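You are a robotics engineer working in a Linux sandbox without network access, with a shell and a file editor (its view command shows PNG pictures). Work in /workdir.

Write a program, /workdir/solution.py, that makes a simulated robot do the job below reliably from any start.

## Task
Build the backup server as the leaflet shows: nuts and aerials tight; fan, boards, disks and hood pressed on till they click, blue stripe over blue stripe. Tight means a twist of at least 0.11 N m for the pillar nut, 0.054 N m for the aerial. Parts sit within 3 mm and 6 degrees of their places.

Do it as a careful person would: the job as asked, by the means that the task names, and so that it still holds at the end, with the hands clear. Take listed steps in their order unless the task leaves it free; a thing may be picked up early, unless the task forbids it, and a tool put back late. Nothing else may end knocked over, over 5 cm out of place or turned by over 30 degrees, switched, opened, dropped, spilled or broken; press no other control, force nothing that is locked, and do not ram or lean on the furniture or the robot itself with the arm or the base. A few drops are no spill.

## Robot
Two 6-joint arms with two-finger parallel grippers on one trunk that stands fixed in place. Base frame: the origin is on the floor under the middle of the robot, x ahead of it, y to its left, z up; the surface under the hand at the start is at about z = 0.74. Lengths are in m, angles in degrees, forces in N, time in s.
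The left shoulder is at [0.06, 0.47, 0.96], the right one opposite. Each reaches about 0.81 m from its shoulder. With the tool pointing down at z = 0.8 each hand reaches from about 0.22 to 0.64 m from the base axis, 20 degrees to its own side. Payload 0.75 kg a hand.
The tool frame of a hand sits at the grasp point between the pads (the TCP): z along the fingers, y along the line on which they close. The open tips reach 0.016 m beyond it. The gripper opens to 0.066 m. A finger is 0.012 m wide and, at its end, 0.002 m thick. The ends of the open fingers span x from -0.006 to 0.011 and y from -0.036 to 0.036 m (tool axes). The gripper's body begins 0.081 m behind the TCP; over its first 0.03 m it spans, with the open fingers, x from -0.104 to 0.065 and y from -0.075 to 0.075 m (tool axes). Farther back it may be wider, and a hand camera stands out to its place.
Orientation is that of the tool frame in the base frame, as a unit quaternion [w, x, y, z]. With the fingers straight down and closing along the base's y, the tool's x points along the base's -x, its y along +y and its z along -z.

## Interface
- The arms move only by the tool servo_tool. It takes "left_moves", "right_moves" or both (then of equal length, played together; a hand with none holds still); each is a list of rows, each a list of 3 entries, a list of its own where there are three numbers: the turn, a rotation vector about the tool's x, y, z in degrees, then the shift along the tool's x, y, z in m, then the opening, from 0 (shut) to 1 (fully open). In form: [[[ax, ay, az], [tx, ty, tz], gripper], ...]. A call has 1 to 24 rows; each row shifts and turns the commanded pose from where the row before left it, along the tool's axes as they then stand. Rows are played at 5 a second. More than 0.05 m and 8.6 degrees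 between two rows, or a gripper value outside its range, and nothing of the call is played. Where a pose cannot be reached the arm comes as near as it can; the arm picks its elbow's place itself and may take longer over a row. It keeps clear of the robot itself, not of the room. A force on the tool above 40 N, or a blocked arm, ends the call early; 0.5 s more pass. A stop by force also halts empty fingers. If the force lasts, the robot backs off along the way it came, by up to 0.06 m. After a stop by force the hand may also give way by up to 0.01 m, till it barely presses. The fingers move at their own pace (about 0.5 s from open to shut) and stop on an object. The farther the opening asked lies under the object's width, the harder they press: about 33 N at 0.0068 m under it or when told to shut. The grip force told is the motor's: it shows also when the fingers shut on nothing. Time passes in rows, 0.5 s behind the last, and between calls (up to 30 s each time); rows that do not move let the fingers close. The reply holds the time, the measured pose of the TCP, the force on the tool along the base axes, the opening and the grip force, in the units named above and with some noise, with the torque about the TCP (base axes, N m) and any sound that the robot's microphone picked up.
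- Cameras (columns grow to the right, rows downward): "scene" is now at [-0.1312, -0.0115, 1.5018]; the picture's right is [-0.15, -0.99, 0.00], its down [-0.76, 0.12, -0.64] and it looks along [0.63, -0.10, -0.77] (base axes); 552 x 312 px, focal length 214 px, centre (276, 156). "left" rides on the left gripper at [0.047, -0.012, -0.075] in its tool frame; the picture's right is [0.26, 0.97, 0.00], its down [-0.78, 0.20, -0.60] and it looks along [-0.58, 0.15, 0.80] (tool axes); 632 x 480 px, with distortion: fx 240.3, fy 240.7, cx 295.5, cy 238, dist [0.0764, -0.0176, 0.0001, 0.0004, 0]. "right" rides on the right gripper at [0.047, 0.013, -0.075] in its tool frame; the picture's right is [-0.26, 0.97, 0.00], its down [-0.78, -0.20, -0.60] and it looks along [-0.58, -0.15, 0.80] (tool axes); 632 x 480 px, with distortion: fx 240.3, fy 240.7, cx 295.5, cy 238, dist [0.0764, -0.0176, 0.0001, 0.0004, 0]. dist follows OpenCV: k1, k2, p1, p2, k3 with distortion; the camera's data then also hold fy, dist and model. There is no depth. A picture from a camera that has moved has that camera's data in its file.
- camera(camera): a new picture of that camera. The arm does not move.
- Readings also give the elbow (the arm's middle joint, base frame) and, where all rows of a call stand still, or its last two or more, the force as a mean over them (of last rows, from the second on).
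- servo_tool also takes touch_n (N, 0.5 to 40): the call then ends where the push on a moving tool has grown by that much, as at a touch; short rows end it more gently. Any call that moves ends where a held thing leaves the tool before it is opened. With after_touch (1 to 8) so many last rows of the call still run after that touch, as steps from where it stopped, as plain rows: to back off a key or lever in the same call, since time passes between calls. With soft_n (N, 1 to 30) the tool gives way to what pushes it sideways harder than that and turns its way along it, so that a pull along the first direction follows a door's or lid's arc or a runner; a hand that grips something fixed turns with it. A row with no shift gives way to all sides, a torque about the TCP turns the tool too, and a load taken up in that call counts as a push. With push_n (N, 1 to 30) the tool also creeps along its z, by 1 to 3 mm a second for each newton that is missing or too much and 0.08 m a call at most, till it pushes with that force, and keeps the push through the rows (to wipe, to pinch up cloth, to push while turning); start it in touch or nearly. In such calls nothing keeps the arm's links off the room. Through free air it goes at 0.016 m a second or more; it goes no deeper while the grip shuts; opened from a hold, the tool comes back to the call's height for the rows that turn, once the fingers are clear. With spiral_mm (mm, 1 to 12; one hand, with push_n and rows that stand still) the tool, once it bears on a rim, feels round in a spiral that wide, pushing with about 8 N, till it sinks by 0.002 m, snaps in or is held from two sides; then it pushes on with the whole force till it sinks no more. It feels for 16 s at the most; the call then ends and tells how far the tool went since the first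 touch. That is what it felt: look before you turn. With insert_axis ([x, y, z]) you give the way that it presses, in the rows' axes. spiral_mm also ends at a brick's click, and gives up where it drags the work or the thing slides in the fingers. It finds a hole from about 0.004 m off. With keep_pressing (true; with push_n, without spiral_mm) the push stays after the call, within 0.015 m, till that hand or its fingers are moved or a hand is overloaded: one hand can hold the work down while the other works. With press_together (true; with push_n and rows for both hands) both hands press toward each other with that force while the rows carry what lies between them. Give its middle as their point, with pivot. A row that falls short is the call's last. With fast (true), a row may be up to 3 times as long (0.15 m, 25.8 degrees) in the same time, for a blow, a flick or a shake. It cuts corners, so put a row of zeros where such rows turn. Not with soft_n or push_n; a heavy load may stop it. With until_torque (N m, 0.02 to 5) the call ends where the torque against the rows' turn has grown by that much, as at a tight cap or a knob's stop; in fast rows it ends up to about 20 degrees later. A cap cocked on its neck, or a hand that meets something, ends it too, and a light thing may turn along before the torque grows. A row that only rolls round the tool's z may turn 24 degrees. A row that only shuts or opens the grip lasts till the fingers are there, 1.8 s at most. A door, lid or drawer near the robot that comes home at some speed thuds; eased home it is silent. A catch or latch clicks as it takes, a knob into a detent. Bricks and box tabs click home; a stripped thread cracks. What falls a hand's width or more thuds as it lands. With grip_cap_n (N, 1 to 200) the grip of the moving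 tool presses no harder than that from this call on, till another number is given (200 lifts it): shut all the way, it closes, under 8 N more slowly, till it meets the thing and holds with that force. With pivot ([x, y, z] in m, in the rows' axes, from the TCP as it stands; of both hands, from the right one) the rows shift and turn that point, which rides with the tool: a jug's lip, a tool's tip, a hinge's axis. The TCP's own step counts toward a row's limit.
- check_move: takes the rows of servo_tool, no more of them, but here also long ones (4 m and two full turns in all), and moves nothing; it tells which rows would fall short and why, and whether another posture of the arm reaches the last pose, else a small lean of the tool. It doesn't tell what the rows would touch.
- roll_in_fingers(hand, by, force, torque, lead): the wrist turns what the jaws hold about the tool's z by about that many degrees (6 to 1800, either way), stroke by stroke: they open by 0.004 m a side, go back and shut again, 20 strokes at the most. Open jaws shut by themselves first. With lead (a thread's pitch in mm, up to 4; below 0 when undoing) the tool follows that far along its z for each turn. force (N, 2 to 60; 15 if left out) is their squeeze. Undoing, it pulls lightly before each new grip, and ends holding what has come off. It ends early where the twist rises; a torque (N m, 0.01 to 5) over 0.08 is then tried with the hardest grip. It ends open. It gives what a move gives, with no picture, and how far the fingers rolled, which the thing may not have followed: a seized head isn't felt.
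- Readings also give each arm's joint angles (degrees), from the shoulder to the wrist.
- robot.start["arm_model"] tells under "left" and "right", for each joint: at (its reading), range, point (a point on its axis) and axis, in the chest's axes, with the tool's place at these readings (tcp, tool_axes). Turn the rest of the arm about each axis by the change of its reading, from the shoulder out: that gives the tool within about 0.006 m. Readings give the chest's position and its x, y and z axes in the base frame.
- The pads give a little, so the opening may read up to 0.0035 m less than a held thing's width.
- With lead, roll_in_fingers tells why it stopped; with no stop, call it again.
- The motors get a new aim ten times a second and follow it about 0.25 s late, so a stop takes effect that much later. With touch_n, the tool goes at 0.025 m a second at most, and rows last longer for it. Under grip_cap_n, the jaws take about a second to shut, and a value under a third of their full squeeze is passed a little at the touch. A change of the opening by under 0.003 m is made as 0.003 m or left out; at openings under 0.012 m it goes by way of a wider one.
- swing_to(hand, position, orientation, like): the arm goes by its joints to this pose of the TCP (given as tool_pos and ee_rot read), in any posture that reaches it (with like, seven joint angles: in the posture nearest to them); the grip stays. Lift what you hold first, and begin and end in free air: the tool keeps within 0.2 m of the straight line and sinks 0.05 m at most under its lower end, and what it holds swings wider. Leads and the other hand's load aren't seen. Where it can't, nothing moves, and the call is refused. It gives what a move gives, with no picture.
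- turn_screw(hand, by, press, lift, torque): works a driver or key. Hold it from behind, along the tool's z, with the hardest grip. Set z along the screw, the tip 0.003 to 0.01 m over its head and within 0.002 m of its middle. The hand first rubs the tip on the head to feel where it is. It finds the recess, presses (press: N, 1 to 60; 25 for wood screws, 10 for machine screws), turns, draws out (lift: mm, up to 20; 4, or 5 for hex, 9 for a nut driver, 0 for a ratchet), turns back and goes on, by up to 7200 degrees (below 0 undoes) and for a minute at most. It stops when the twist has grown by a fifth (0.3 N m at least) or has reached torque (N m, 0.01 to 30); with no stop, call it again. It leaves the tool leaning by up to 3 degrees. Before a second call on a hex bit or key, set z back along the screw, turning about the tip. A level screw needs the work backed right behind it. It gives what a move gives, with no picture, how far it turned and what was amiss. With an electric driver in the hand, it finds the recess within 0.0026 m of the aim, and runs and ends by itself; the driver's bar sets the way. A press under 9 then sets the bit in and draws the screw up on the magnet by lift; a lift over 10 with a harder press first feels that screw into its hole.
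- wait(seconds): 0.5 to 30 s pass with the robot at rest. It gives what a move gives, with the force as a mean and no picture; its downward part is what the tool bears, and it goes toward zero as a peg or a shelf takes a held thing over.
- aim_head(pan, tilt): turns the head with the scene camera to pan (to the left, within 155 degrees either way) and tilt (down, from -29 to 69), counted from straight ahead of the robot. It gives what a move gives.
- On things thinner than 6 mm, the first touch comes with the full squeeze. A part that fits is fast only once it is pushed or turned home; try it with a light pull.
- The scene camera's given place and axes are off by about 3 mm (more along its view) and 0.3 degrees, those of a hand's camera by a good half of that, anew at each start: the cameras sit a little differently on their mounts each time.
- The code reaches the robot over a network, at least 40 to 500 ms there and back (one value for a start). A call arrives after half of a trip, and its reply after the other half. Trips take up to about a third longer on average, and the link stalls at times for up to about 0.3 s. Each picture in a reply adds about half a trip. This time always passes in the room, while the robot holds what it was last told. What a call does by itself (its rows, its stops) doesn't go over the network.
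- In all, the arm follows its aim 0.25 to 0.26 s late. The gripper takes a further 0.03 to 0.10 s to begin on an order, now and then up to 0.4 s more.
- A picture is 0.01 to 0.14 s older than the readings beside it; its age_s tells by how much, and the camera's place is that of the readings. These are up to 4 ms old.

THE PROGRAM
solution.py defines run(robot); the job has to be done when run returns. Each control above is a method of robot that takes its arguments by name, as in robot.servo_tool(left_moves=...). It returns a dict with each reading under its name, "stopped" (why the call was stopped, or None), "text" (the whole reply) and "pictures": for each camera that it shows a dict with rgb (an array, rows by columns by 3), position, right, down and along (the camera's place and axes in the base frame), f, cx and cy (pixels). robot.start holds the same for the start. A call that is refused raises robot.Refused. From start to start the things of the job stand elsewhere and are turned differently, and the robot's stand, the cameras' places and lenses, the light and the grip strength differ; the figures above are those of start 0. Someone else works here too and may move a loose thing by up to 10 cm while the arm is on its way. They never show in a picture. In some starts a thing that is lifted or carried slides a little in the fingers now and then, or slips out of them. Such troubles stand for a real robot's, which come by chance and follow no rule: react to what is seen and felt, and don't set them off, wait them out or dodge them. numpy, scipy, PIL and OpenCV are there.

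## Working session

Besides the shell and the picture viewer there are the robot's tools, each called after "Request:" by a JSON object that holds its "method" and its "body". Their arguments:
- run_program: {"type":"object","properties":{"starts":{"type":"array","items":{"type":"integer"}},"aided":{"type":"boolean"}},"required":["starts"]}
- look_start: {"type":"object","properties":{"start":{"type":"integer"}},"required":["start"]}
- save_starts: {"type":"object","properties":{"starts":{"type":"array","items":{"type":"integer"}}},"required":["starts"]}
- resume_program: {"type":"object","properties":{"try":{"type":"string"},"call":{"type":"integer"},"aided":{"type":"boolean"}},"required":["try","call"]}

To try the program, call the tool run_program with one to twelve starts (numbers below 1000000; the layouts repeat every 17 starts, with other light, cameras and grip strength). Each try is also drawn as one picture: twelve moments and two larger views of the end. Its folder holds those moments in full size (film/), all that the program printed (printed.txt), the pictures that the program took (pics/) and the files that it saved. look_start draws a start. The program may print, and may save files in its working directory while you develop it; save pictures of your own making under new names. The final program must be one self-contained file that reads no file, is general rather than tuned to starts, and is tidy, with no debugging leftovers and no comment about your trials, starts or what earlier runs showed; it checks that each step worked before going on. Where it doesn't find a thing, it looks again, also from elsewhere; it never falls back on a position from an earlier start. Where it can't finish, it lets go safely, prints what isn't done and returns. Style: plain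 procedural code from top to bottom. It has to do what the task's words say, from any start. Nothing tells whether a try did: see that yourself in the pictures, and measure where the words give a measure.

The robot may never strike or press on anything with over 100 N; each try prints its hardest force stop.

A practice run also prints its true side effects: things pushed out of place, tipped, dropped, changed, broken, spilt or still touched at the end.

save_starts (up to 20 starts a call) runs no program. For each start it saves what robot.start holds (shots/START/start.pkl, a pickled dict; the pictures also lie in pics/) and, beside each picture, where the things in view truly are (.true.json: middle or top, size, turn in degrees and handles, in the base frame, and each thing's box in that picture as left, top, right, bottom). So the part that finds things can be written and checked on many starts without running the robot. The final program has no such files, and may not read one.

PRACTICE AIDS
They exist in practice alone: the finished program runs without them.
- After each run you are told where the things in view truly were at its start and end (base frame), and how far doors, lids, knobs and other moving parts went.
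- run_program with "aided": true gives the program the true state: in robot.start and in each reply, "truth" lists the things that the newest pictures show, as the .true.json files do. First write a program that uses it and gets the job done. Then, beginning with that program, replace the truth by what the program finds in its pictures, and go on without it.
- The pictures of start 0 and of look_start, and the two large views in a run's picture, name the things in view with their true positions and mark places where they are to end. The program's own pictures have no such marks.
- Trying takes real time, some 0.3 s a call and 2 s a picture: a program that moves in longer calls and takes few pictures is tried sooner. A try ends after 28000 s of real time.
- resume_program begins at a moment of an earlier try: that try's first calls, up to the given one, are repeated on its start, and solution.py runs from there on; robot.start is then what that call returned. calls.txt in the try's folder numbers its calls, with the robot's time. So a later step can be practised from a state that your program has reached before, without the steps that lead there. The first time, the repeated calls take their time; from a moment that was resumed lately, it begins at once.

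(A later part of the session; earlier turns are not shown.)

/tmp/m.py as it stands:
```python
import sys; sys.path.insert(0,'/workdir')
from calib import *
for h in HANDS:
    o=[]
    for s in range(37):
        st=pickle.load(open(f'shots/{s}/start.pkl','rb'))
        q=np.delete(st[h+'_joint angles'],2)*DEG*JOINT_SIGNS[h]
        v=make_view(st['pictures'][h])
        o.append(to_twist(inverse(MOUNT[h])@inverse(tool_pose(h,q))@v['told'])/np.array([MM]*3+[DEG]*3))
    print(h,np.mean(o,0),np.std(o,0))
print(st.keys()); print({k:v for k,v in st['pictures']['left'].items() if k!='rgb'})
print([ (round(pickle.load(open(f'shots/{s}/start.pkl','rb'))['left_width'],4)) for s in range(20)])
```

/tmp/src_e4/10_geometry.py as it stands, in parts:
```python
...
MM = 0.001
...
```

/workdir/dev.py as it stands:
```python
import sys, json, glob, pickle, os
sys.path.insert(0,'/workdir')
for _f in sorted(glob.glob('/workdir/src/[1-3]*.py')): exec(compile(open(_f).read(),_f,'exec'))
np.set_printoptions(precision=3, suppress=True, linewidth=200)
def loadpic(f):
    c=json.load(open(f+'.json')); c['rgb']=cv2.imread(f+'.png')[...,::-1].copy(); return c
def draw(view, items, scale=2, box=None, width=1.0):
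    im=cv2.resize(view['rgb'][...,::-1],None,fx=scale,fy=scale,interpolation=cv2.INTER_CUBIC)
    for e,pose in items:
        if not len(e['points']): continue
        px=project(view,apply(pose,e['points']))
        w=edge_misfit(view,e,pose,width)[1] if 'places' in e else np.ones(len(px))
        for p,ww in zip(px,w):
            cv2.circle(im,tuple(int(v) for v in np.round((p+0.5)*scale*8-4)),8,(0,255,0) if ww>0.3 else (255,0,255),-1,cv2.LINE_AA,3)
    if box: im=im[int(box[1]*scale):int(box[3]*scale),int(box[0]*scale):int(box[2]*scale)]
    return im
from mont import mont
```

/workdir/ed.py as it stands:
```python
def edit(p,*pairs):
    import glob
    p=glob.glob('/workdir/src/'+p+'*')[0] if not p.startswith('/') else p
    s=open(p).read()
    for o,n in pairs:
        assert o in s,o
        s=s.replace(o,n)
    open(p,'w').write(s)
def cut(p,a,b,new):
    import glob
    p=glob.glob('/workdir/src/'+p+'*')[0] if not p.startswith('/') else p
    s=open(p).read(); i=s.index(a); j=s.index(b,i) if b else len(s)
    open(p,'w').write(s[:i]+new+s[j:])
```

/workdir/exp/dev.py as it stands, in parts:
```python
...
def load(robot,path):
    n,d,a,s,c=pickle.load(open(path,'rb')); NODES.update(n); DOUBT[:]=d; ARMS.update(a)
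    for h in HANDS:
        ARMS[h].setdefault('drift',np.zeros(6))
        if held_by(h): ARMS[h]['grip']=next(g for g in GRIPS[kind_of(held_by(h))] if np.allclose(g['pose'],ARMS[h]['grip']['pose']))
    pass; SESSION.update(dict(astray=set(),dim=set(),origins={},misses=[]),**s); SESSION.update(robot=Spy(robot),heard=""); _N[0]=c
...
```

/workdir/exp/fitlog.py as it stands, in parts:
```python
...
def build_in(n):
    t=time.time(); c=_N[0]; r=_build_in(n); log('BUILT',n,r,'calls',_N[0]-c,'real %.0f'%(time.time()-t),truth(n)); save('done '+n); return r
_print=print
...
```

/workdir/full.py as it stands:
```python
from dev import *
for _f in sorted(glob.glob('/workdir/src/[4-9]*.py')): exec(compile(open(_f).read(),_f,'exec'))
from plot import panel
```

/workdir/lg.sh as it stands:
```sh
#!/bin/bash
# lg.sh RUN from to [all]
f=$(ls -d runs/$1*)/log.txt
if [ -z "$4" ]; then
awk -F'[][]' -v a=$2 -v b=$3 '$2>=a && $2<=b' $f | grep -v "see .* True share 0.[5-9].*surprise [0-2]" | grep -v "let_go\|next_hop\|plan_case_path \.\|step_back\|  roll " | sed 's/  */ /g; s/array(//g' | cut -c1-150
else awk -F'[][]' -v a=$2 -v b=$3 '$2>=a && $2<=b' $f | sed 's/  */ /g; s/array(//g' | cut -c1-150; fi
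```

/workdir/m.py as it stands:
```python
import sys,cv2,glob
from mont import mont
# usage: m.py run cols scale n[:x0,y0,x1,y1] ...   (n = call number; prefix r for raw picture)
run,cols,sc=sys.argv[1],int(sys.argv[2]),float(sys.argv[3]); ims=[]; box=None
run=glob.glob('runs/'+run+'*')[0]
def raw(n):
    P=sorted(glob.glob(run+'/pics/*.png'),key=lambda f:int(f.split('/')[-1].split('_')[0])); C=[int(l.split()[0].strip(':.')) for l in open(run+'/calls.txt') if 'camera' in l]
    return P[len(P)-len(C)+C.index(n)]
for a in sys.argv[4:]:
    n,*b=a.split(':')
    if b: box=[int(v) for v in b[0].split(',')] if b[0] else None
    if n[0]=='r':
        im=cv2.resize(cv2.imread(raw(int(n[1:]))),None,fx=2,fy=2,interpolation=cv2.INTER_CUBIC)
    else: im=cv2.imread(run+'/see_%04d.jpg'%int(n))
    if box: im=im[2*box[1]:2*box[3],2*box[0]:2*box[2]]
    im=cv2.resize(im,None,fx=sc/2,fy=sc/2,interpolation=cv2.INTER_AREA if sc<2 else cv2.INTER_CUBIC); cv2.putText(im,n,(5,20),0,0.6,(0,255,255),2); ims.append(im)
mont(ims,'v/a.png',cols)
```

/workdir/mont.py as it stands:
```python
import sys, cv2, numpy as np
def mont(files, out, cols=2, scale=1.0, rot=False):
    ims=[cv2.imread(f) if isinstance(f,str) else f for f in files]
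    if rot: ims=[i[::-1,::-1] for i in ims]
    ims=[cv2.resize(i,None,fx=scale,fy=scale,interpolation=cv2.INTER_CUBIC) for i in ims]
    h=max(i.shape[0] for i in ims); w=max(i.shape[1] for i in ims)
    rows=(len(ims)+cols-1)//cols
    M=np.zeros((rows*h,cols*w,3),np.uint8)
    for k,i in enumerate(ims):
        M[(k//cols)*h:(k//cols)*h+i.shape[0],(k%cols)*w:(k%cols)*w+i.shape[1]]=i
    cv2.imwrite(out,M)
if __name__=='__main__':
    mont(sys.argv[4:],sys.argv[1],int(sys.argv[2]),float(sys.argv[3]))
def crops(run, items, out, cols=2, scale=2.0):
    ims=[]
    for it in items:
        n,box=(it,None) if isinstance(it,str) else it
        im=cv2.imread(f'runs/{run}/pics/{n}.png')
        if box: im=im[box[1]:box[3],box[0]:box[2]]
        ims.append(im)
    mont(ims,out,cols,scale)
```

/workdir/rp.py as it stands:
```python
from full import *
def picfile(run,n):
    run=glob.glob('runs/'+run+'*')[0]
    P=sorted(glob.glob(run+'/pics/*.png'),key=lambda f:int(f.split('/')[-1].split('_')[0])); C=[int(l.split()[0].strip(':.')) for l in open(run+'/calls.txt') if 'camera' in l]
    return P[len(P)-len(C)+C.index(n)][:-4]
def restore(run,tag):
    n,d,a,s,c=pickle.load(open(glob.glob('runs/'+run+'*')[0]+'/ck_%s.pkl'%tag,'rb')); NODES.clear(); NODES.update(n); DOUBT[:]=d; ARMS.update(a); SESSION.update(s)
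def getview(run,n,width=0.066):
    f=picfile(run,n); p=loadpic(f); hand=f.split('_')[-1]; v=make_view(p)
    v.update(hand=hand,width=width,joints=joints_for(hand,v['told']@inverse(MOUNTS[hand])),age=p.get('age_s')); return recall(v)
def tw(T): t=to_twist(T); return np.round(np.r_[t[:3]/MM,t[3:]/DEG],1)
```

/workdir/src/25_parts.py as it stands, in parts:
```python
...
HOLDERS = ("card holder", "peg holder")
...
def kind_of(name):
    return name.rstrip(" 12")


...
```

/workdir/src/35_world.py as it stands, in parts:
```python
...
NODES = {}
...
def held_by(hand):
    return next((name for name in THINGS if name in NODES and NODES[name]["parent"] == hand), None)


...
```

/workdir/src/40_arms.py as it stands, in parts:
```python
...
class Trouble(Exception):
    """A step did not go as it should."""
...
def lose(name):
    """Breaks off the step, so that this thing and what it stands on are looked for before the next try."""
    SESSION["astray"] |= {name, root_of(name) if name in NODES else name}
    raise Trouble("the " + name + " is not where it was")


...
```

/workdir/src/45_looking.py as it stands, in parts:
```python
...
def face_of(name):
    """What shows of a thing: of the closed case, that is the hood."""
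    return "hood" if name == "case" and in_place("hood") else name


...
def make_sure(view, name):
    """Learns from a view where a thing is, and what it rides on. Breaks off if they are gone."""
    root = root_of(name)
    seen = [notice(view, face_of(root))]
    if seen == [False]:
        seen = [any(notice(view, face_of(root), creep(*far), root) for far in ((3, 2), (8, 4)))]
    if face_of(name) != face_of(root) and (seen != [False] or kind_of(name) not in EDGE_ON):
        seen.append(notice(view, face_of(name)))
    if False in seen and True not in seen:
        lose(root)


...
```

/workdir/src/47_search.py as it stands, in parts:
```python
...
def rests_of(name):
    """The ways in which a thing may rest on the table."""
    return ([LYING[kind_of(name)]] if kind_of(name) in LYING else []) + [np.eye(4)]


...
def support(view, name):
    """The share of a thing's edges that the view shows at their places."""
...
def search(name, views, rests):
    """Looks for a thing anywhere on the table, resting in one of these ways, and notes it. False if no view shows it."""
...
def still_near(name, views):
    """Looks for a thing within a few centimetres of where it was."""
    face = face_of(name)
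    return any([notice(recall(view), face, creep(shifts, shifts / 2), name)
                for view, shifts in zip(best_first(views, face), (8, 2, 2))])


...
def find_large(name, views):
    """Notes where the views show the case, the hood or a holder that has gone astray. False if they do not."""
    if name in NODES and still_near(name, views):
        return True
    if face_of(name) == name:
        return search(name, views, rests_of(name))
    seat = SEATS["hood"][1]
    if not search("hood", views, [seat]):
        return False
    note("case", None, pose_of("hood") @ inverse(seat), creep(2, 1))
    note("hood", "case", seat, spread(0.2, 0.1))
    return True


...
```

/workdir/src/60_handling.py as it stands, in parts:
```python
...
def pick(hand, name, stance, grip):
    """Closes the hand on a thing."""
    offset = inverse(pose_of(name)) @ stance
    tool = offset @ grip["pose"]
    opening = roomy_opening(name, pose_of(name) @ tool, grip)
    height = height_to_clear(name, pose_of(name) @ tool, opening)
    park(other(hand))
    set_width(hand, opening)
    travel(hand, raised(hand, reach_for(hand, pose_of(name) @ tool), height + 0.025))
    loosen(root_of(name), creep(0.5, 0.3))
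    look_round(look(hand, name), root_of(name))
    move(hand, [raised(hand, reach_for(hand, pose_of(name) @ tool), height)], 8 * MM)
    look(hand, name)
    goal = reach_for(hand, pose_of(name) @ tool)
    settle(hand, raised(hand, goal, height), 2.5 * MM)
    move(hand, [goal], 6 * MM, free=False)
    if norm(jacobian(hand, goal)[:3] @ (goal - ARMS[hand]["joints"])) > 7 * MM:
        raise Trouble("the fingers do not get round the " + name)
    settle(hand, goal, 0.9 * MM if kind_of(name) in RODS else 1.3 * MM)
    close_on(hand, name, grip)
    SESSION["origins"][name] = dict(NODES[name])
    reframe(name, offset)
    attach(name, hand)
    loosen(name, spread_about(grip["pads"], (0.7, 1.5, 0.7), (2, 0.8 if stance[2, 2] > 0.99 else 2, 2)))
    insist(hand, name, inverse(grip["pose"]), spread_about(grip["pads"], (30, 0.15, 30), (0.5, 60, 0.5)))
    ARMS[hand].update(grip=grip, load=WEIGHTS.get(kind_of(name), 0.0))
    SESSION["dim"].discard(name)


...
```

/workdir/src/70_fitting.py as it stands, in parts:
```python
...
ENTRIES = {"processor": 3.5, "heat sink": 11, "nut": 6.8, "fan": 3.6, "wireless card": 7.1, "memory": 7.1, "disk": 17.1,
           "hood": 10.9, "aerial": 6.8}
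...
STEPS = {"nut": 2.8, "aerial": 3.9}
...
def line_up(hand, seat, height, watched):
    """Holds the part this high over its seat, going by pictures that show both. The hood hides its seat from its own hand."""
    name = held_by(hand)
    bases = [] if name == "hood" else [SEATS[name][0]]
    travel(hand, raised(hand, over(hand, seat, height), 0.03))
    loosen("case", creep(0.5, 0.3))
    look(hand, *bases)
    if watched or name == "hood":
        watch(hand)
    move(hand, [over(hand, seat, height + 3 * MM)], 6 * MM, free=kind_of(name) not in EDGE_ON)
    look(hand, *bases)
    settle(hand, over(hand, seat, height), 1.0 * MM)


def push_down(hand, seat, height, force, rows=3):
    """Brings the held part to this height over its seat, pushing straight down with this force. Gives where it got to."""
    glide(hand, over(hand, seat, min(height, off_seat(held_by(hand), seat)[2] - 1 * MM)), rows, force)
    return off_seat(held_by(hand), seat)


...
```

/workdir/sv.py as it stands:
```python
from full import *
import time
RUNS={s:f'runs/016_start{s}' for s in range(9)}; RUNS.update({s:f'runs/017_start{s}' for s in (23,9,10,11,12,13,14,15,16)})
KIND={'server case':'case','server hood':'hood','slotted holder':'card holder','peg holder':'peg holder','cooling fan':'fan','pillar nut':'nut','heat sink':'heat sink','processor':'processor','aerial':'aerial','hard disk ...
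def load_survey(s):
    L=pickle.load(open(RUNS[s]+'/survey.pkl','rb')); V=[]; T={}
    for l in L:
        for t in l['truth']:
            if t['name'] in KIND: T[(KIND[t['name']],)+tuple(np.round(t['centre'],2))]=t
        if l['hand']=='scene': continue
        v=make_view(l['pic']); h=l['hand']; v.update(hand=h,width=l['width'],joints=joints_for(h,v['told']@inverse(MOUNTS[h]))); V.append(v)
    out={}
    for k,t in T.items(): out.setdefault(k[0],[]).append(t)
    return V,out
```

```bash
cd /workdir && grep -n "PRINT" runs/060_start134*/log.txt; ./lg.sh 060_start134 760 870 | head -80; python3 m.py 060_start134 2 0.7 907 909
```

```text
37:[73] PRINT Setback with the processor: the nut 2 is not where it was
412:[640] PRINT Setback with the wireless card: the case is not where it was
563:[837] PRINT Setback with the hood: the hood is not where it was
606:[912] PRINT Setback with the aerial 1: the aerial 1 is not where it was
615:[970] PRINT Setback with the aerial 1: nowhere to be seen: aerial 1
622:[1024] PRINT Setback with the aerial 1: nowhere to be seen: aerial 1
784:[1280] PRINT The server is built.
[760] push to 13.6 0N -> [ 0.4 -0.8 14.9] [-0.3 -0.1 0.2] F [ 1.8 -0.3 4.2] T [-0.09 0.13 0.05] w 8.7 sq 33
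[761] push to 9.9 3N -> [ 1. -0.9 14.6] [-0.1 -0.2 -0.1] F [-3. 5.6 8.5] T [-0.04 0.24 -0.04] w 8.7 sq 33
[766] push to 13.6 0N -> [ 1.7 -3.8 15.7] [-0.6 -0.4 0.1] F [ 1. -0.8 4.5] T [-0.1 0.13 -0.03] w 8.7 sq 33
[767] push to 10.7 3N -> [ 2.6 -4.7 15.9] [-0.3 -0.2 -0. ] F [-3. 3.8 9.6] T [-0.02 0.26 0.06] w 8.7 sq 33
[770] push to 13.6 0N -> [-0.6 2.3 14.7] [-0.3 -0.2 -0. ] F [-3. 3.3 2.8] T [-0.02 -0.14 0.01] w 8.7 sq 32
[771] push to 9.7 3N -> [-0.4 1. 8.1] [-0.1 -0. -0.1] F [-0.4 0.9 0.5] T [ 0.05 0.06 -0.06] w 8.7 sq 33
[772] push to 3.1 3N -> [-1. 1.4 0.2] [-0.2 -0.1 -0.1] F [-1.8 1.6 1.3] T [-0.22 -0.2 -0.08] w 8.7 sq 33
[773] push to 0.0 9N -> [ 0.1 0.3 -0.7] [-0.2 -0.1 -0.1] F [-0.4 -0.4 11.3] T [ 0.11 0.18 -0.08] w 8.7 sq 33
[774] push to 0.0 14N -> [-0.4 1.4 -0.6] [-0.4 -0.3 0. ] F [ 3.2 -4.7 8.2] T [-0.17 0.01 -0.07] w 8.7 sq 33
[775] <servo_tool> None ['heard: snap']
[775] push to 0.0 19N -> [-0.1 0.8 -1.7] [-0.1 -0. 0. ] F [-1.4 3.7 19.9] T [-0.18 -0.04 -0.08] w 8.7 sq 33
[779] BUILT disk 1 True calls 38 real 50 true [0.4, 0.042, 0.787] yaw -2.0 tilt 0 est-true [-0. -1. 0.]
[779] CHECKPOINT done disk 1 call 779
[779] pick left disk 2 [580 261 754 -76 0] lean 0 w 10 at [ 0. 0. 60.]
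[784] see disk 2 True share 0.42 n 161 surprise 1.4 [-0.3 -0.2 -0.2 -0.6 -0.9 0.1]
[786] see disk 2 True share 0.38 n 150 surprise 1.3 [-0.1 -0.2 -0.1 -0.3 0.1 0.1]
[789] pick done 10s ('F [ 7.9 -2.6 0.2] T [ 0.04 -0.01 -0.05] w 8.7 sq 34', [ 0.4, -0. , 0.1, -0. , -0.1, -0. ]))
[791] held disk 2 [ 0.4 -0. 0.1 -0. -0.1 -0. ] true [0.579, 0.262, 0.818] yaw -75.0 tilt 1 est-true [ 1. 1. -0.]
[791] line_up left [77 0 12 0 0] 0.020100000000000003 False
[794] held disk 2 [ 0.4 -0. 0.1 -0. -0.1 -0. ] true [0.434, 0.038, 0.845] yaw -2.0 tilt 1 est-true [-1. 1. -2.]
[796] held disk 2 [ 0.4 -0. 0.1 -0. -0.1 -0. ] true [0.431, 0.04, 0.81] yaw -2.0 tilt 1 est-true [-1. 1. -2.]
[798] line_up done 8s [ 0.4 -0. 0.1 -0. -0.1 -0. ]
[799] push to 13.6 0N -> [ 0. 0.3 14.2] [ 0. -0. 0.1] F [ 2.4 -1. 4.7] T [-0.17 0.11 -0.04] w 8.7 sq 33
[800] push to 9.2 3N -> [ 0.6 0.7 13.5] [-0.1 -0.1 0.1] F [-5.7 8.3 9.8] T [-0.29 0. -0.04] w 8.7 sq 33
[807] push to 13.6 0N -> [ 1.3 -3.1 15.8] [-0.4 -0.4 0. ] F [-3.7 3.8 2.3] T [-0.04 0.1 -0.07] w 8.7 sq 33
[812] push to 13.6 0N -> [-0.4 2.2 14.1] [-0.2 -0.1 0. ] F [-0.5 -0.3 1.8] T [ 0.11 -0.03 -0.07] w 8.7 sq 33
[813] push to 9.1 3N -> [-0.5 1.8 6. ] [ 0.1 -0.1 -0.1] F [-0.7 0.3 0.7] T [ 0.03 0.01 -0.02] w 8.7 sq 33
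[814] push to 1.0 3N -> [-0.5 1.7 -0.7] [-0.2 -0.2 0. ] F [-3.1 3.8 3.3] T [-0.2 -0.19 -0.11] w 8.7 sq 32
[815] push to 0.0 9N -> [-0.1 1.3 -1. ] [-0.1 -0. 0.1] F [ 0.9 -2.1 10.7] T [ 0.08 0.11 -0.09] w 8.7 sq 33
[816] push to 0.0 14N -> [-0.9 1.8 -0.7] [-0.3 -0.3 -0. ] F [-1.5 0.8 4.1] T [-0.27 -0.27 -0.05] w 8.7 sq 33
[817] <servo_tool> None ['heard: snap']
[817] push to 0.0 19N -> [ 0.3 1.3 -2. ] [-0.2 -0.2 0. ] F [-0.3 1.1 18.2] T [ 0. 0.12 -0.11] w 8.7 sq 33
[821] BUILT disk 2 True calls 42 real 48 true [0.432, 0.041, 0.787] yaw -2.0 tilt 0 est-true [-1. -0. 0.]
[821] CHECKPOINT done disk 2 call 821
[821] pick right hood [ 550 -192 740 5 0] lean -16 w 14 at [ 0. 0. 96.]
[833] pick done 12s ('F [-2.2 -1.5 4.3] T [-0.1 -0.16 -0.25] w 15.6 sq 33', [ 0.1, 0. , 0.4, 0. , -0.2, -0. ]))
[835] held hood [ 0.2 -0.2 0.1 -0. -0. 0.1] true [0.552, -0.19, 0.82] yaw 6.0 tilt 0 est-true [-3. -3. -0.]
[835] line_up right [ 0 0 10 0 0] 0.013900000000000001 False
[836] <servo_tool> stopped in row 4 (right hand): the held thing left the tool; the commanded pose is now the measured one ['stopped in row 4 (right h
[837] lose hood
[837] PRINT Setback with the hood: the hood is not where it was
[837] CHECKPOINT setback3 call 837
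[868] find_large hood .
[868] find_large done 1s (None, [ 559., -197., 740.]), np.float64(1.0), 'true [0.562, -0.195, 0.792] yaw 5.0 tilt 0 est-true [-4. -2. -0.]')
[868] pick right hood [ 559 -197 740 5 0] lean -16 w 14 at [ 0. 0. 96.]
```

View /workdir/v/a.png

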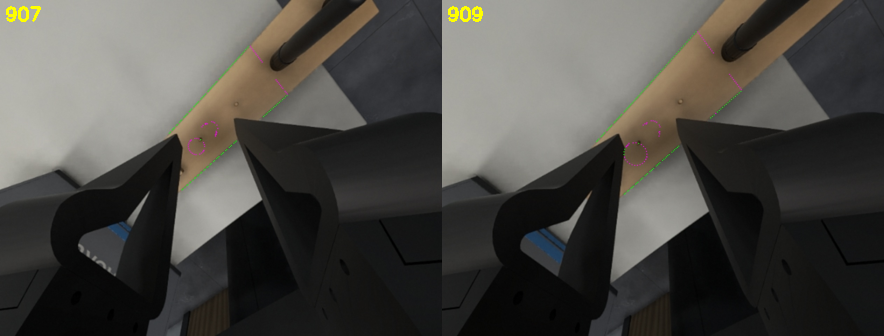

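```bash
cd /workdir && grep -h "see .* False" runs/05[5-9]*/log.txt runs/060*/log.txt | awk '{n=$3; s=""; for(i=1;i<=NF;i++) if($i=="share") s=$(i+1); print n, (s<0.1?"<0.1":s<0.2?"<0.2":s<0.33?"<0.33":"hi")}' | sort | uniq -c; grep "see \(aerial\|disk\|memory\|wireless\|processor\).* False" runs/05[6-9]*/log.txt runs/060*/log.txt | sed 's/  */ /g' | cut -c6-130 | head -80; cat src/25_parts.py | sed -n 85,119p
```

```text
      4 aerial <0.1
      8 aerial <0.33
      1 aerial hi
      3 case <0.1
      4 case <0.2
      5 case <0.33
      4 case hi
     11 disk <0.33
      2 disk hi
      6 fan <0.1
      4 fan <0.2
     23 fan <0.33
      3 fan hi
      3 heat <0.1
      5 heat <0.2
      2 heat <0.33
      2 hood <0.2
      4 hood hi
      2 memory <0.33
     10 memory hi
      6 nut <0.2
     44 nut <0.33
     19 nut hi
      1 peg hi
      1 processor <0.2
     10 processor <0.33
      2 processor hi
057_start75/log.txt:[558] see disk 1 False share 0.23 n 196 surprise 0.5 [ 0. 0. -0.1 -0. 0. 0. ]
057_start82/log.txt:[551] see disk 1 False share 0.25 n 181 surprise 0.2 [-0. 0. -0. 0. 0. 0.]
057_start82/log.txt:[578] see disk 2 False share 0.33 n 187 surprise 0.7 [ 0. -0.1 -0.1 -0.1 -0. -0. ]
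057_start86/log.txt:[596] see disk 2 False share 0.28 n 164 surprise 1.0 [ 0.3 -0.1 0.1 -0.1 -0.1 -0. ]
057_start87/log.txt:[179] see processor False share 0.23 n 154 surprise 1.7 [-0.4 0.2 0.5 -0.3 -0. -0.2]
057_start87/log.txt:[292] see processor False share 0.23 n 164 surprise 3.8 [ 3. 1.3 -0.9 0.3 0.2 4. ]
057_start87/log.txt:[292] see processor False share 0.24 n 164 surprise 2.3 [ 3.1 1.5 -0.4 0.1 0.1 4.9]
057_start87/log.txt:[292] see processor False share 0.21 n 168 surprise 2.4 [ 2.9 2.7 1. -0.4 0.5 7.7]
057_start87/log.txt:[325] see processor False share 0.27 n 248 surprise 5.6 [ 0.9 0.3 0.3 -6. 5.9 7.2]
057_start87/log.txt:[325] see processor False share 0.32 n 208 surprise 4.0 [ 1. 0.4 0.5 -2.9 5.2 8.7]
057_start87/log.txt:[325] see processor False share 0.31 n 210 surprise 2.8 [ 1.1 0.7 0.4 -1.2 4.8 9.5]
057_start87/log.txt:[357] see processor False share 0.34 n 194 surprise 6.7 [ 0.6 2.1 -0.8 -2.4 -0.4 -8.3]
057_start87/log.txt:[357] see processor False share 0.35 n 216 surprise 4.0 [ 0.7 2.1 -0.4 -1.8 -0.3 -9.3]
057_start87/log.txt:[357] see processor False share 0.31 n 236 surprise 2.6 [ 0.5 2.1 -0.5 -2.3 0.3 -9.7]
057_start87/log.txt:[389] see processor False share 0.16 n 199 surprise 1.4 [-1.1 0.9 -0. -0.7 0.9 0.7]
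057_start87/log.txt:[389] see processor False share 0.30 n 180 surprise 3.9 [ 1. 1.4 -0.2 -2.5 0. 7. ]
057_start87/log.txt:[389] see processor False share 0.30 n 160 surprise 2.3 [ 1.2 1.1 -0.4 -1.3 0. 8.2]
057_start88/log.txt:[940] see aerial 2 False share 0.26 n 37 surprise 1.8 [-0. -0. 0.1 0.3 0.3 -0. ]
057_start88/log.txt:[940] see aerial 2 False share 0.25 n 43 surprise 1.5 [-0.3 0. -5.1 0.2 0.6 -0. ]
057_start88/log.txt:[963] see aerial 2 False share 0.05 n 110 surprise 0.7 [ 0.1 0.1 -0.2 -0.1 0.1 0. ]
057_start88/log.txt:[965] see aerial 2 False share 0.06 n 127 surprise 0.8 [-0. 0.1 -0.1 0.2 0.2 0. ]
057_start89/log.txt:[602] see disk 1 False share 0.48 n 209 surprise 7.7 [ 2. -0.1 -0.4 -0.2 -0.3 -0. ]
057_start89/log.txt:[671] see disk 2 False share 0.32 n 175 surprise 1.4 [ 0.2 0. -0.2 0.2 -0.1 -0.1]
058_start103/log.txt:[597] see memory 2 False share 0.38 n 152 surprise 0.7 [-0.2 0.6 0.2 -0.3 -0. -0.1]
058_start103/log.txt:[597] see memory 2 False share 0.38 n 152 surprise 0.6 [-0.2 0.6 0.2 -0.3 -0. -0.1]
058_start103/log.txt:[646] see disk 2 False share 0.26 n 192 surprise 2.9 [-1.1 -0.2 -0.1 -0.1 0.8 0.1]
058_start104/log.txt:[568] see disk 2 False share 0.30 n 194 surprise 1.9 [-0.6 -0.1 -0.2 -0. 0.4 -0.1]
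058_start105/log.txt:[652] see memory 1 False share 0.39 n 105 surprise 0.8 [ 0.4 0.2 -0. 1. -0.2 -0.3]
058_start105/log.txt:[652] see memory 1 False share 0.37 n 96 surprise 0.9 [ 0.4 0.1 -0.1 1. -0.2 -0.3]
058_start106/log.txt:[692] see aerial 1 False share 0.31 n 24 surprise 0.4 [-0.1 -0. -0.2 -0. 0. 0. ]
058_start106/log.txt:[692] see aerial 1 False share 0.32 n 24 surprise 0.4 [-0.1 -0. -0.3 -0.1 0. 0. ]
058_start106/log.txt:[694] see aerial 1 False share 0.32 n 24 surprise 0.5 [-0. -0.1 -0.1 -0.1 0. 0. ]
058_start106/log.txt:[694] see aerial 1 False share 0.32 n 24 surprise 0.9 [-0. -0.1 -0.5 -0.2 -0.1 0. ]
058_start107/log.txt:[676] see disk 2 False share 0.29 n 167 surprise 2.5 [-0.1 0.3 -0. 0.7 0. 0. ]
058_start108/log.txt:[807] see aerial 2 False share 0.28 n 27 surprise 1.5 [-1.3 -0.1 0.5 -0.4 0.4 0. ]
058_start108/log.txt:[807] see aerial 2 False share 0.25 n 31 surprise 2.1 [-0.8 -0.1 8.2 -0.3 -2.6 0. ]
058_start90/log.txt:[740] see disk 2 False share 0.23 n 160 surprise 2.5 [-1. 0.3 -0.1 0.1 0.8 0. ]
058_start91/log.txt:[666] see disk 2 False share 0.27 n 158 surprise 1.0 [ 0.3 -0. 0. -0.1 -0.1 -0. ]
058_start95/log.txt:[608] see memory 2 False share 0.36 n 131 surprise 1.0 [-0.1 -0.1 -2.9 -0.1 0.1 0. ]
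058_start95/log.txt:[608] see memory 2 False share 0.35 n 132 surprise 0.7 [-0. -0. -3. -0.1 0.2 -0. ]
058_start95/log.txt:[640] see memory 2 False share 0.37 n 130 surprise 0.3 [-0. 0. -0.2 -0.2 0.1 0.1]
058_start95/log.txt:[640] see memory 2 False share 0.37 n 130 surprise 0.2 [-0. 0. -0.2 -0.2 0.1 0.1]
060_start132/log.txt:[593] see memory 1 False share 0.25 n 139 surprise 0.4 [ 0.1 -0.3 0.8 -0. 0.1 0. ]
060_start132/log.txt:[593] see memory 1 False share 0.25 n 139 surprise 0.3 [ 0.1 -0.3 0.7 0. 0. -0. ]
060_start133/log.txt:[557] see disk 1 False share 0.29 n 160 surprise 0.7 [ 0.1 0.1 -0. 0. -0. 0. ]
060_start133/log.txt:[585] see disk 2 False share 0.32 n 149 surprise 5.5 [-0.3 -0.4 0.2 -0.4 -0.4 -0.7]
060_start134/log.txt:[907] see aerial 1 False share 0.03 n 41 surprise 1.4 [-1.9 0. 0. -0.1 -0.9 -0. ]
060_start134/log.txt:[909] see aerial 1 False share 0.08 n 44 surprise 0.7 [-0.3 -0.1 0. 0.6 -0.1 0. ]
060_start139/log.txt:[714] see aerial 1 False share 0.33 n 17 surprise 2.6 [ 0.1 -0. 0.5 -0.1 0.5 0. ]
060_start142/log.txt:[614] see memory 1 False share 0.36 n 146 surprise 1.5 [-0.3 -0.9 1.9 -3.4 0.3 -0.5]
060_start142/log.txt:[614] see memory 1 False share 0.36 n 150 surprise 1.3 [-0.3 -0.9 1.9 -3.4 0.3 -0.5]
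    "aerial 2": ("peg holder", at(95.5, 0, 14)),
    "wireless card": ("card holder", at(0, -112.5, 13.6)),
    "memory 1": ("card holder", at(-22.2, -49.1, 13.6)),
    "memory 2": ("card holder", at(22.2, -49.1, 13.6)),
    "disk 1": ("card holder", at(-22.2, 68.5, 13.4)),
    "disk 2": ("card holder", at(22.2, 68.5, 13.4)),
}
SEATS = {
    "processor": ("case", at(-33, 0, 17)),
    "heat sink": ("case", at(-33, 0, 22)),
    "nut 1": ("case", at(-33, -44, 26)),
    "nut 2": ("case", at(-33, 44, 26)),
    "fan": ("heat sink", at(0, 0, 22.3)),
    "wireless card": ("case", at(-68.05, -55, 12.4)),
    "memory 1": ("case", at(-79, 0, 12.4)),
    "memory 2": ("case", at(13, 0, 12.4)),
    "disk 1": ("case", at(45, 0, 12.4)),
    "disk 2": ("case", at(77, 0, 12.4)),
    "hood": ("case", at(0, 0, 10.4)),
    "aerial 1": ("hood", at(-75, 52, 88.9)),
    "aerial 2": ("hood", at(75, 52, 88.9)),
}
RODS = ("nut", "aerial")
EDGE_ON = ("wireless card", "memory", "disk", "case")
HOLDERS = ("card holder", "peg holder")
LARGE = ("case", "hood") + HOLDERS
THINGS = ("case",) + HOLDERS + tuple(SEATS)


def kind_of(name):
    return name.rstrip(" 12")


def shape_of(name):
    return SHAPES[kind_of(name)]
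```

```bash
cd /workdir && ./lg.sh 060_start141 255 520 | head -90; cat t5.py t14.py
```

```text
[260] lose nut 1
[260] MISSED nut 1 wanted 14.8 F [1.4 2.2 1. ] T [-0.1 0.03 0.04] w 0.0 sq 26
[260] PRINT Setback with the nut 1: the nut 1 is not where it was
[260] CHECKPOINT setback1 call 260
[292] find_large case .
[292] find_large done 0s (None, [421., 50., 740.]), np.float64(1.0), 'true [0.416, 0.05, 0.757] yaw 7.0 tilt 0 est-true [ 5. -1. 1.]')
[292] find_small nut 1 .
[292] find_small done 1s ('case', [393., 2., 768.]), np.float64(1.0), 'true [0.368, 0.002, 0.766] yaw -80.0 tilt 113 est-true [25. -0. 19.]')
[319] find_small nut 1 .
[319] find_small done 2s ('case', [392., 2., 768.]), np.float64(1.0), None)
[319] PRINT Setback with the nut 1: nowhere to be seen: nut 1
[319] CHECKPOINT setback2 call 319
[346] find_small nut 1 .
[346] find_small done 3s ('case', [393., 1., 768.]), np.float64(1.0), 'true [0.368, 0.002, 0.766] yaw -80.0 tilt 113 est-true [25. -1. 19.]')
[373] find_small nut 1 .
[373] find_small done 4s (None, [355., 8., 766.]), np.float64(0.19), None)
[373] pick right nut 1 [355 8 766 18 79] lean -44 w 15 at [ 0. 0. 28.]
[378] see nut 1 False share 0.21 n 55 surprise 1.4 [-1.2 0.2 -0.4 -0.5 -2.3 0.1]
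[378] see nut 1 False share 0.24 n 51 surprise 1.3 [-2.5 -0.2 0.3 -1. -1. 0.1]
[378] see nut 1 False share 0.20 n 61 surprise 1.1 [ 2.8 3. 0.9 0.8 -1.3 -0.1]
[378] lose nut 1
[378] PRINT Setback with the nut 1: the nut 1 is not where it was
[378] CHECKPOINT setback3 call 378
[408] find_small nut 1 .
[408] find_small done 1s (None, [355., 8., 766.]), np.float64(0.2), 'true [0.368, 0.002, 0.766] yaw -80.0 tilt 113 est-true [ 1. -2. 3.]')
[408] pick right nut 1 [355 8 766 17 79] lean -52 w 15 at [ 0. 0. 28.]
[413] see nut 1 False share 0.27 n 54 surprise 1.2 [-0.9 0.4 -0.7 -0.3 -1.8 0. ]
[413] see nut 1 False share 0.23 n 56 surprise 0.8 [-1.4 0.6 -0.5 -0. -1.4 0. ]
[413] see nut 1 False share 0.23 n 59 surprise 0.8 [-1.6 1. -0.3 0.9 -0.9 -0. ]
[413] lose nut 1
[413] PRINT Setback with the nut 1: the nut 1 is not where it was
[413] CHECKPOINT setback4 call 413
[443] find_small nut 1 .
[443] find_small done 1s (None, [354., 8., 766.]), np.float64(0.2), 'true [0.368, 0.002, 0.766] yaw -80.0 tilt 113 est-true [ 1. -1. 4.]')
[443] pick right nut 1 [354 8 766 18 78] lean -52 w 15 at [ 0. 0. 28.]
[448] see nut 1 False share 0.27 n 57 surprise 1.1 [-0.7 1. -1.1 1. -0. 0. ]
[448] see nut 1 False share 0.31 n 53 surprise 2.2 [-4.2 -2.8 -2.1 0. -2.8 -0.1]
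[448] see nut 1 False share 0.25 n 59 surprise 0.6 [-1.4 0.8 -0.3 1. -0.3 0. ]
[448] lose nut 1
[448] PRINT Setback with the nut 1: the nut 1 is not where it was
[448] CHECKPOINT setback5 call 448
[478] find_small nut 1 .
[478] find_small done 1s (None, [355., 8., 766.]), np.float64(0.2), 'true [0.368, 0.002, 0.766] yaw -80.0 tilt 113 est-true [ 1. -1. 3.]')
[478] pick right nut 1 [355 8 766 19 79] lean -52 w 15 at [ 0. 0. 28.]
[483] see nut 1 False share 0.22 n 59 surprise 0.7 [-0.1 0.7 -0.2 0.7 -0.9 0. ]
[483] see nut 1 False share 0.25 n 60 surprise 0.6 [ 0.1 0.5 -0.2 0.4 -1.1 0. ]
[483] see nut 1 False share 0.24 n 61 surprise 0.5 [-0.4 0.5 -0.2 0.4 -0.8 0. ]
[483] lose nut 1
[483] PRINT Setback with the nut 1: the nut 1 is not where it was
[483] CHECKPOINT setback6 call 483
[513] find_small nut 1 .
[513] find_small done 1s (None, [355., 7., 767.]), np.float64(0.2), 'true [0.368, 0.002, 0.766] yaw -80.0 tilt 113 est-true [ 2. -2. 4.]')
[513] pick right nut 1 [355 7 767 18 78] lean -52 w 15 at [ 0. 0. 28.]
[518] see nut 1 False share 0.18 n 53 surprise 1.8 [-1.2 0.1 -1.6 0.3 -2.4 0.1]
[518] see nut 1 False share 0.20 n 52 surprise 1.4 [-3. 0.4 -0.9 1. -0.7 0.1]
[518] see nut 1 False share 0.15 n 61 surprise 1.3 [-3. 0.5 -0.9 1.2 1.5 0.4]
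[518] lose nut 1
[518] PRINT Setback with the nut 1: the nut 1 is not where it was
[518] CHECKPOINT setback7 call 518
import sys,glob,pickle
from full import *
from rp import picfile
from sv import loadpic
np.set_printoptions(precision=1,suppress=True,linewidth=200)
def state(run,ck):
    n,d,a,s,c=pickle.load(open(glob.glob('runs/'+run+'*')[0]+'/ck_%s.pkl'%ck,'rb')); NODES.clear(); NODES.update(n); DOUBT[:]=d; ARMS.update(a); SESSION.update(s)
    b=SESSION['bare']; SESSION['near']=0.14+0.003*np.flatnonzero((b>0).any(1))[0]; return c
def view_at(run,c):
    f=picfile(run,c); h=f.split('_')[-1].split('.')[0]
    v=make_view(loadpic(f.replace('.png',''))); v.update(hand=h,width=ARMS[h]['width'],joints=joints_for(h,v['told']@inverse(MOUNTS[h]))); return recall(v)
if __name__=='__main__':
  for run,ck,name in (('047_start51','setback1','case'),('047_start51','setback2','case'),('047_start54','setback2','case'),('047_start54','setback6','hood')):
    c=state(run,ck); v=view_at(run,c); f=fit_thing(v,name); print(run,c,name,'%.2f'%f['share'],len(f['edges']['points']),f['twist']/np.r_[[MM]*3,[DEG]*3],np.sqrt(np.diag(np.linalg.inv(f['told']+f['trust'])))/np.r_[[MM]*3,[DEG]*3])
    if name=='case':
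        notice(v,'case'); f=fit_thing(v,'hood',slip('right' if holder_of('hood')=='right' else 'left',1.5,2)); print('   hood','%.2f'%f['share'],len(f['edges']['points']),f['twist']/np.r_[[MM]*3,[DEG]*3])
exec(open('full.py').read())
import pickle
def state(run,ck):
    n,d,a,s,c=pickle.load(open(glob.glob('runs/%s*/ck_%s.pkl'%(run,ck))[0],'rb')); NODES.clear(); NODES.update(n); DOUBT[:]=d; ARMS.update(a); SESSION.update(s)
def moves(run):
    f=open(glob.glob('runs/%s*/moves.pkl'%run)[0],'rb'); M=[]
    while True:
        try: M.append(pickle.load(f))
        except EOFError: return M
```

```bash
cd /workdir && python3 m.py 060_start141 2 1.0 378 413 r378 r413
```

```text
(no output)
```

View /workdir/v/a.png

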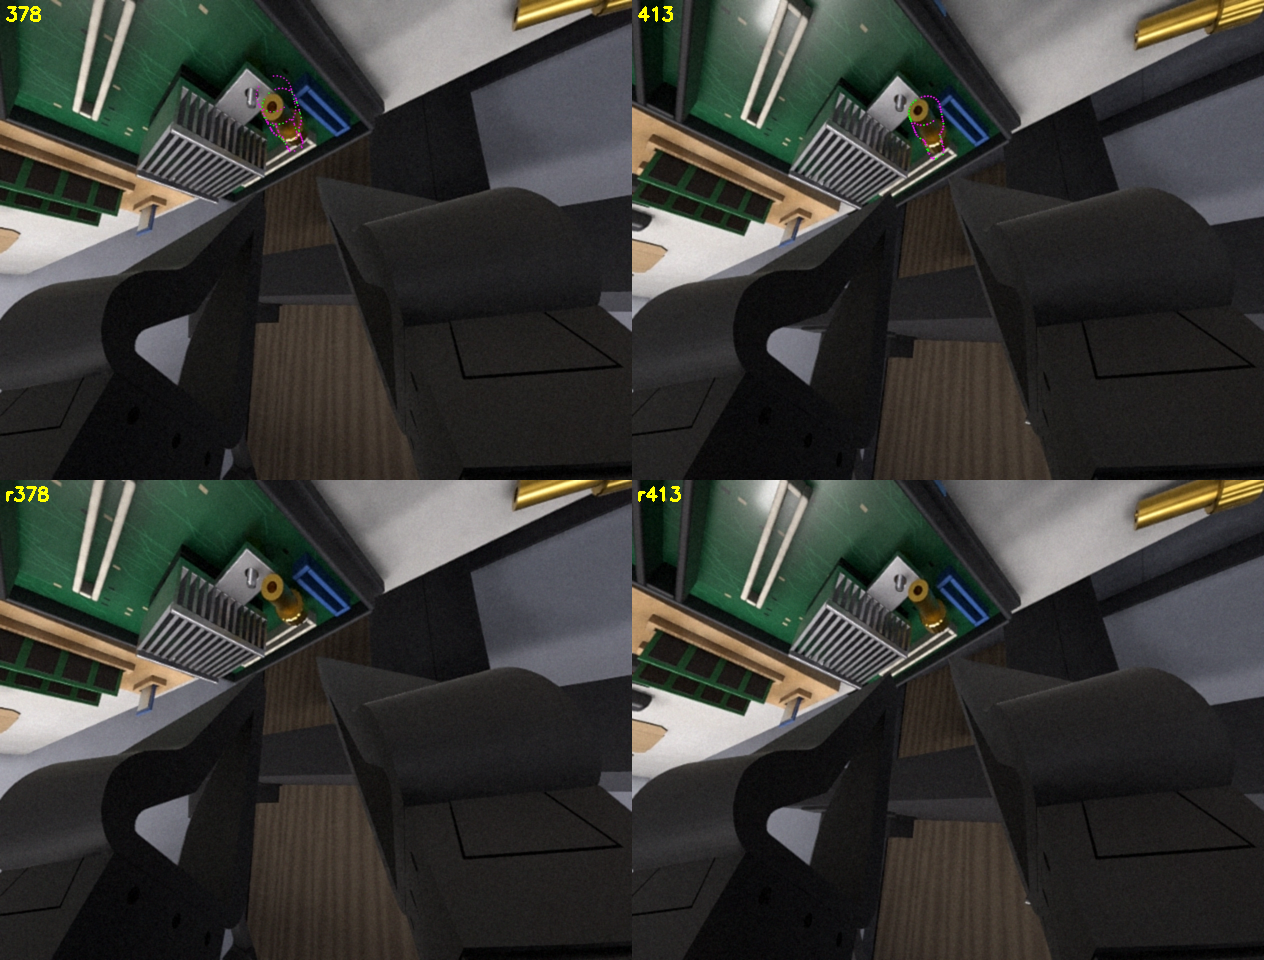

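```bash
cd /workdir && cat > e1.py <<'EOF'
from ed import *
edit('70',('''    name = held_by(hand)
    if push_down(hand, seat, ENTRIES[kind_of(name)] * MM / 2, 0)[2] > (ENTRIES[kind_of(name)] - 0.5) * MM:
        raise Trouble''','''    name = held_by(hand)
    depth = (ENTRIES[kind_of(name)] - STEPS[kind_of(name)]) * MM
    if not any(push_down(hand, seat, depth - 0.5 * MM, force)[2] < depth + 0.7 * MM for force in (0, 2, 4, 6)):
        raise Trouble'''))
edit('60',('''> 7 * MM:
        raise Trouble("the fingers do not get round the " + name)''','''> 7 * MM:
        grip["cost"] += 0.5
        raise Trouble("the fingers do not get round the " + name)'''))
edit('45',('''    if False in seen and True not in seen:
        lose(root)''','''    if False in seen and (True not in seen or root in HOLDERS and support(view, name) < 0.12):
        lose(root)'''))
edit('47',('''    if name in NODES and still_near(name, views):
        return True
    if face_of(name) == name:''','''    if name in HOLDERS and search(name, views, rests_of(name)) or name in NODES and still_near(name, views):
        return True
    if face_of(name) == name:'''))
EOF
PYTHONPATH=. python3 e1.py; ./lg.sh 060_start138 296 345 | head -40; cat build.py
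```

```text
[300] BUILT nut 1 True calls 115 real 129 true [0.473, 0.081, 0.783] yaw -149.0 tilt 0 est-true [1. 1. 0.]
[300] CHECKPOINT done nut 1 call 300
[300] pick left nut 2 [331 137 744 63 82] lean -44 w 15 at [ 0. 0. 28.]
[308] PRINT Setback with the nut 2: the fingers do not get round the nut 2
[308] CHECKPOINT setback1 call 308
[309] pick left nut 2 [331 138 745 62 82] lean -44 w 15 at [ 0. 0. 28.]
[316] PRINT Setback with the nut 2: the fingers do not get round the nut 2
[316] CHECKPOINT setback2 call 316
[317] pick left nut 2 [331 138 745 62 82] lean -44 w 15 at [ 0. 0. 28.]
[324] PRINT Setback with the nut 2: the fingers do not get round the nut 2
[324] CHECKPOINT setback3 call 324
[325] pick left nut 2 [331 138 745 62 82] lean -44 w 15 at [ 0. 0. 28.]
[332] PRINT Setback with the nut 2: the fingers do not get round the nut 2
[332] CHECKPOINT setback4 call 332
[333] pick left nut 2 [331 138 745 62 82] lean -44 w 15 at [ 0. 0. 28.]
[340] PRINT Setback with the nut 2: the fingers do not get round the nut 2
[340] CHECKPOINT setback5 call 340
[341] pick left nut 2 [331 138 745 62 82] lean -44 w 15 at [ 0. 0. 28.]
import sys,glob
parts=[open(f).read() for f in sorted(glob.glob('/workdir/src/*.py'))]
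for f in sys.argv[1:]: parts.append('\n\n'+open(f).read())
open('/workdir/solution.py','w').write(''.join(parts))
compile(''.join(parts),'solution.py','exec')
```

```bash
cd /workdir && ls exp/ && cat > exp/r1.py <<'EOF'
def run(robot):
    load(robot,'/workdir/runs/060_start138/ck_done_nut_1.pkl')
    try: build_in('nut 2')
    except RuntimeError as e: _print('ABORT',e)
EOF
ls -d runs/060_start138*; python3 build.py exp/dev.py exp/fitlog.py exp/r1.py
```

```text
dev.py
e_aer.py
e_body.py
e_case.py
e_close.py
e_deck.py
e_fine.py
e_fit.py
e_noise.py
e_nut.py
e_nut2.py
e_nut3.py
e_res.py
e_slide.py
e_spi.py
e_two.py
e_txt.py
fitlog.py
rollx.py
t_ctl.py
t_ctl2.py
t_ctl3.py
t_drag.py
t_survey.py
runs/060_start138
```

Request:
{"method": "resume_program", "body": {"try": "060_start138", "call": 300, "aided": true}}

```text
start 138: the program ran to its end; ended at 892 s after 189 calls; force stops 0; side effects: none; picture: runs/061_start138/film.png
truly, at the start (base frame, m): server case middle [0.599, 0.05, 0.757], turned 0.0 degrees; processor middle [0.357, -0.026, 0.764], turned -88.0 degrees; heat sink middle [0.442, 0.122, 0.753], turned -6.0 degrees; pillar nut middle [0.567, 0.16, 0.747], turned 75.0 degrees; pillar nut middle [0.338, 0.152, 0.747], turned -118.0 degrees; cooling fan middle [0.365, 0.057, 0.746], turned 8.0 degrees; memory module middle [0.487, 0.291, 0.769], turned -84.0 degrees; memory module middle [0.492, 0.247, 0.769], turned -84.0 degrees; wireless card middle [0.427, 0.263, 0.77], turned -84.0 degrees; hard disk middle [0.604, 0.302, 0.789], turned -84.0 degrees; hard disk middle [0.608, 0.258, 0.789], turned -84.0 degrees; server hood middle [0.569, -0.158, 0.792], turned -23.0 degrees; aerial middle [0.361, -0.163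, 0.796], turned -88.0 degrees; aerial middle [0.363, -0.208, 0.796], turned -88.0 degrees; webcam middle [0.475, 0.425, 0.749], turned -6.0 degrees; peg holder middle [0.36, -0.113, 0.751], turned -88.0 degrees
truly, at the end (base frame, m): server case middle [0.423, 0.12, 0.757], turned 81.0 degrees; heat sink middle [0.417, 0.088, 0.775], turned 81.0 degrees; pillar nut middle [0.461, 0.081, 0.783], turned 72.0 degrees; pillar nut middle [0.374, 0.094, 0.783], turned 47.0 degrees; cooling fan middle [0.355, 0.27, 0.746], turned 0.0 degrees; memory module middle [0.488, 0.295, 0.769], turned -86.0 degrees; memory module middle [0.492, 0.251, 0.769], turned -86.0 degrees; wireless card middle [0.427, 0.268, 0.77], turned -86.0 degrees; hard disk middle [0.605, 0.304, 0.789], turned -86.0 degrees; server hood middle [0.569, -0.158, 0.792], turned -23.0 degrees; aerial middle [0.361, -0.163, 0.796], turned -88.0 degrees; aerial middle [0.363, -0.208, 0.796], turned -88.0 degrees; peg holder middle [0.36, -0.113, 0.751], turned -88.0 degrees; slotted holder middle [0.539, 0.277, 0.754], turned -86.0 degrees; webcam middle [0.475, 0.425, 0.749], turned -6.0 degrees; usb hub middle [0.605, 0.43, 0.748], turned 5.0 degrees
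truly, parts that move: brown pizza box left front ear turns from 90 (shut) to 0 (open) degrees: -0 at the start, -0 to -0 on the way, -0 at the end
[309] Setback with the nut 2: the fingers do not get round the nut 2
[317] Setback with the nut 2: the fingers do not get round the nut 2
```

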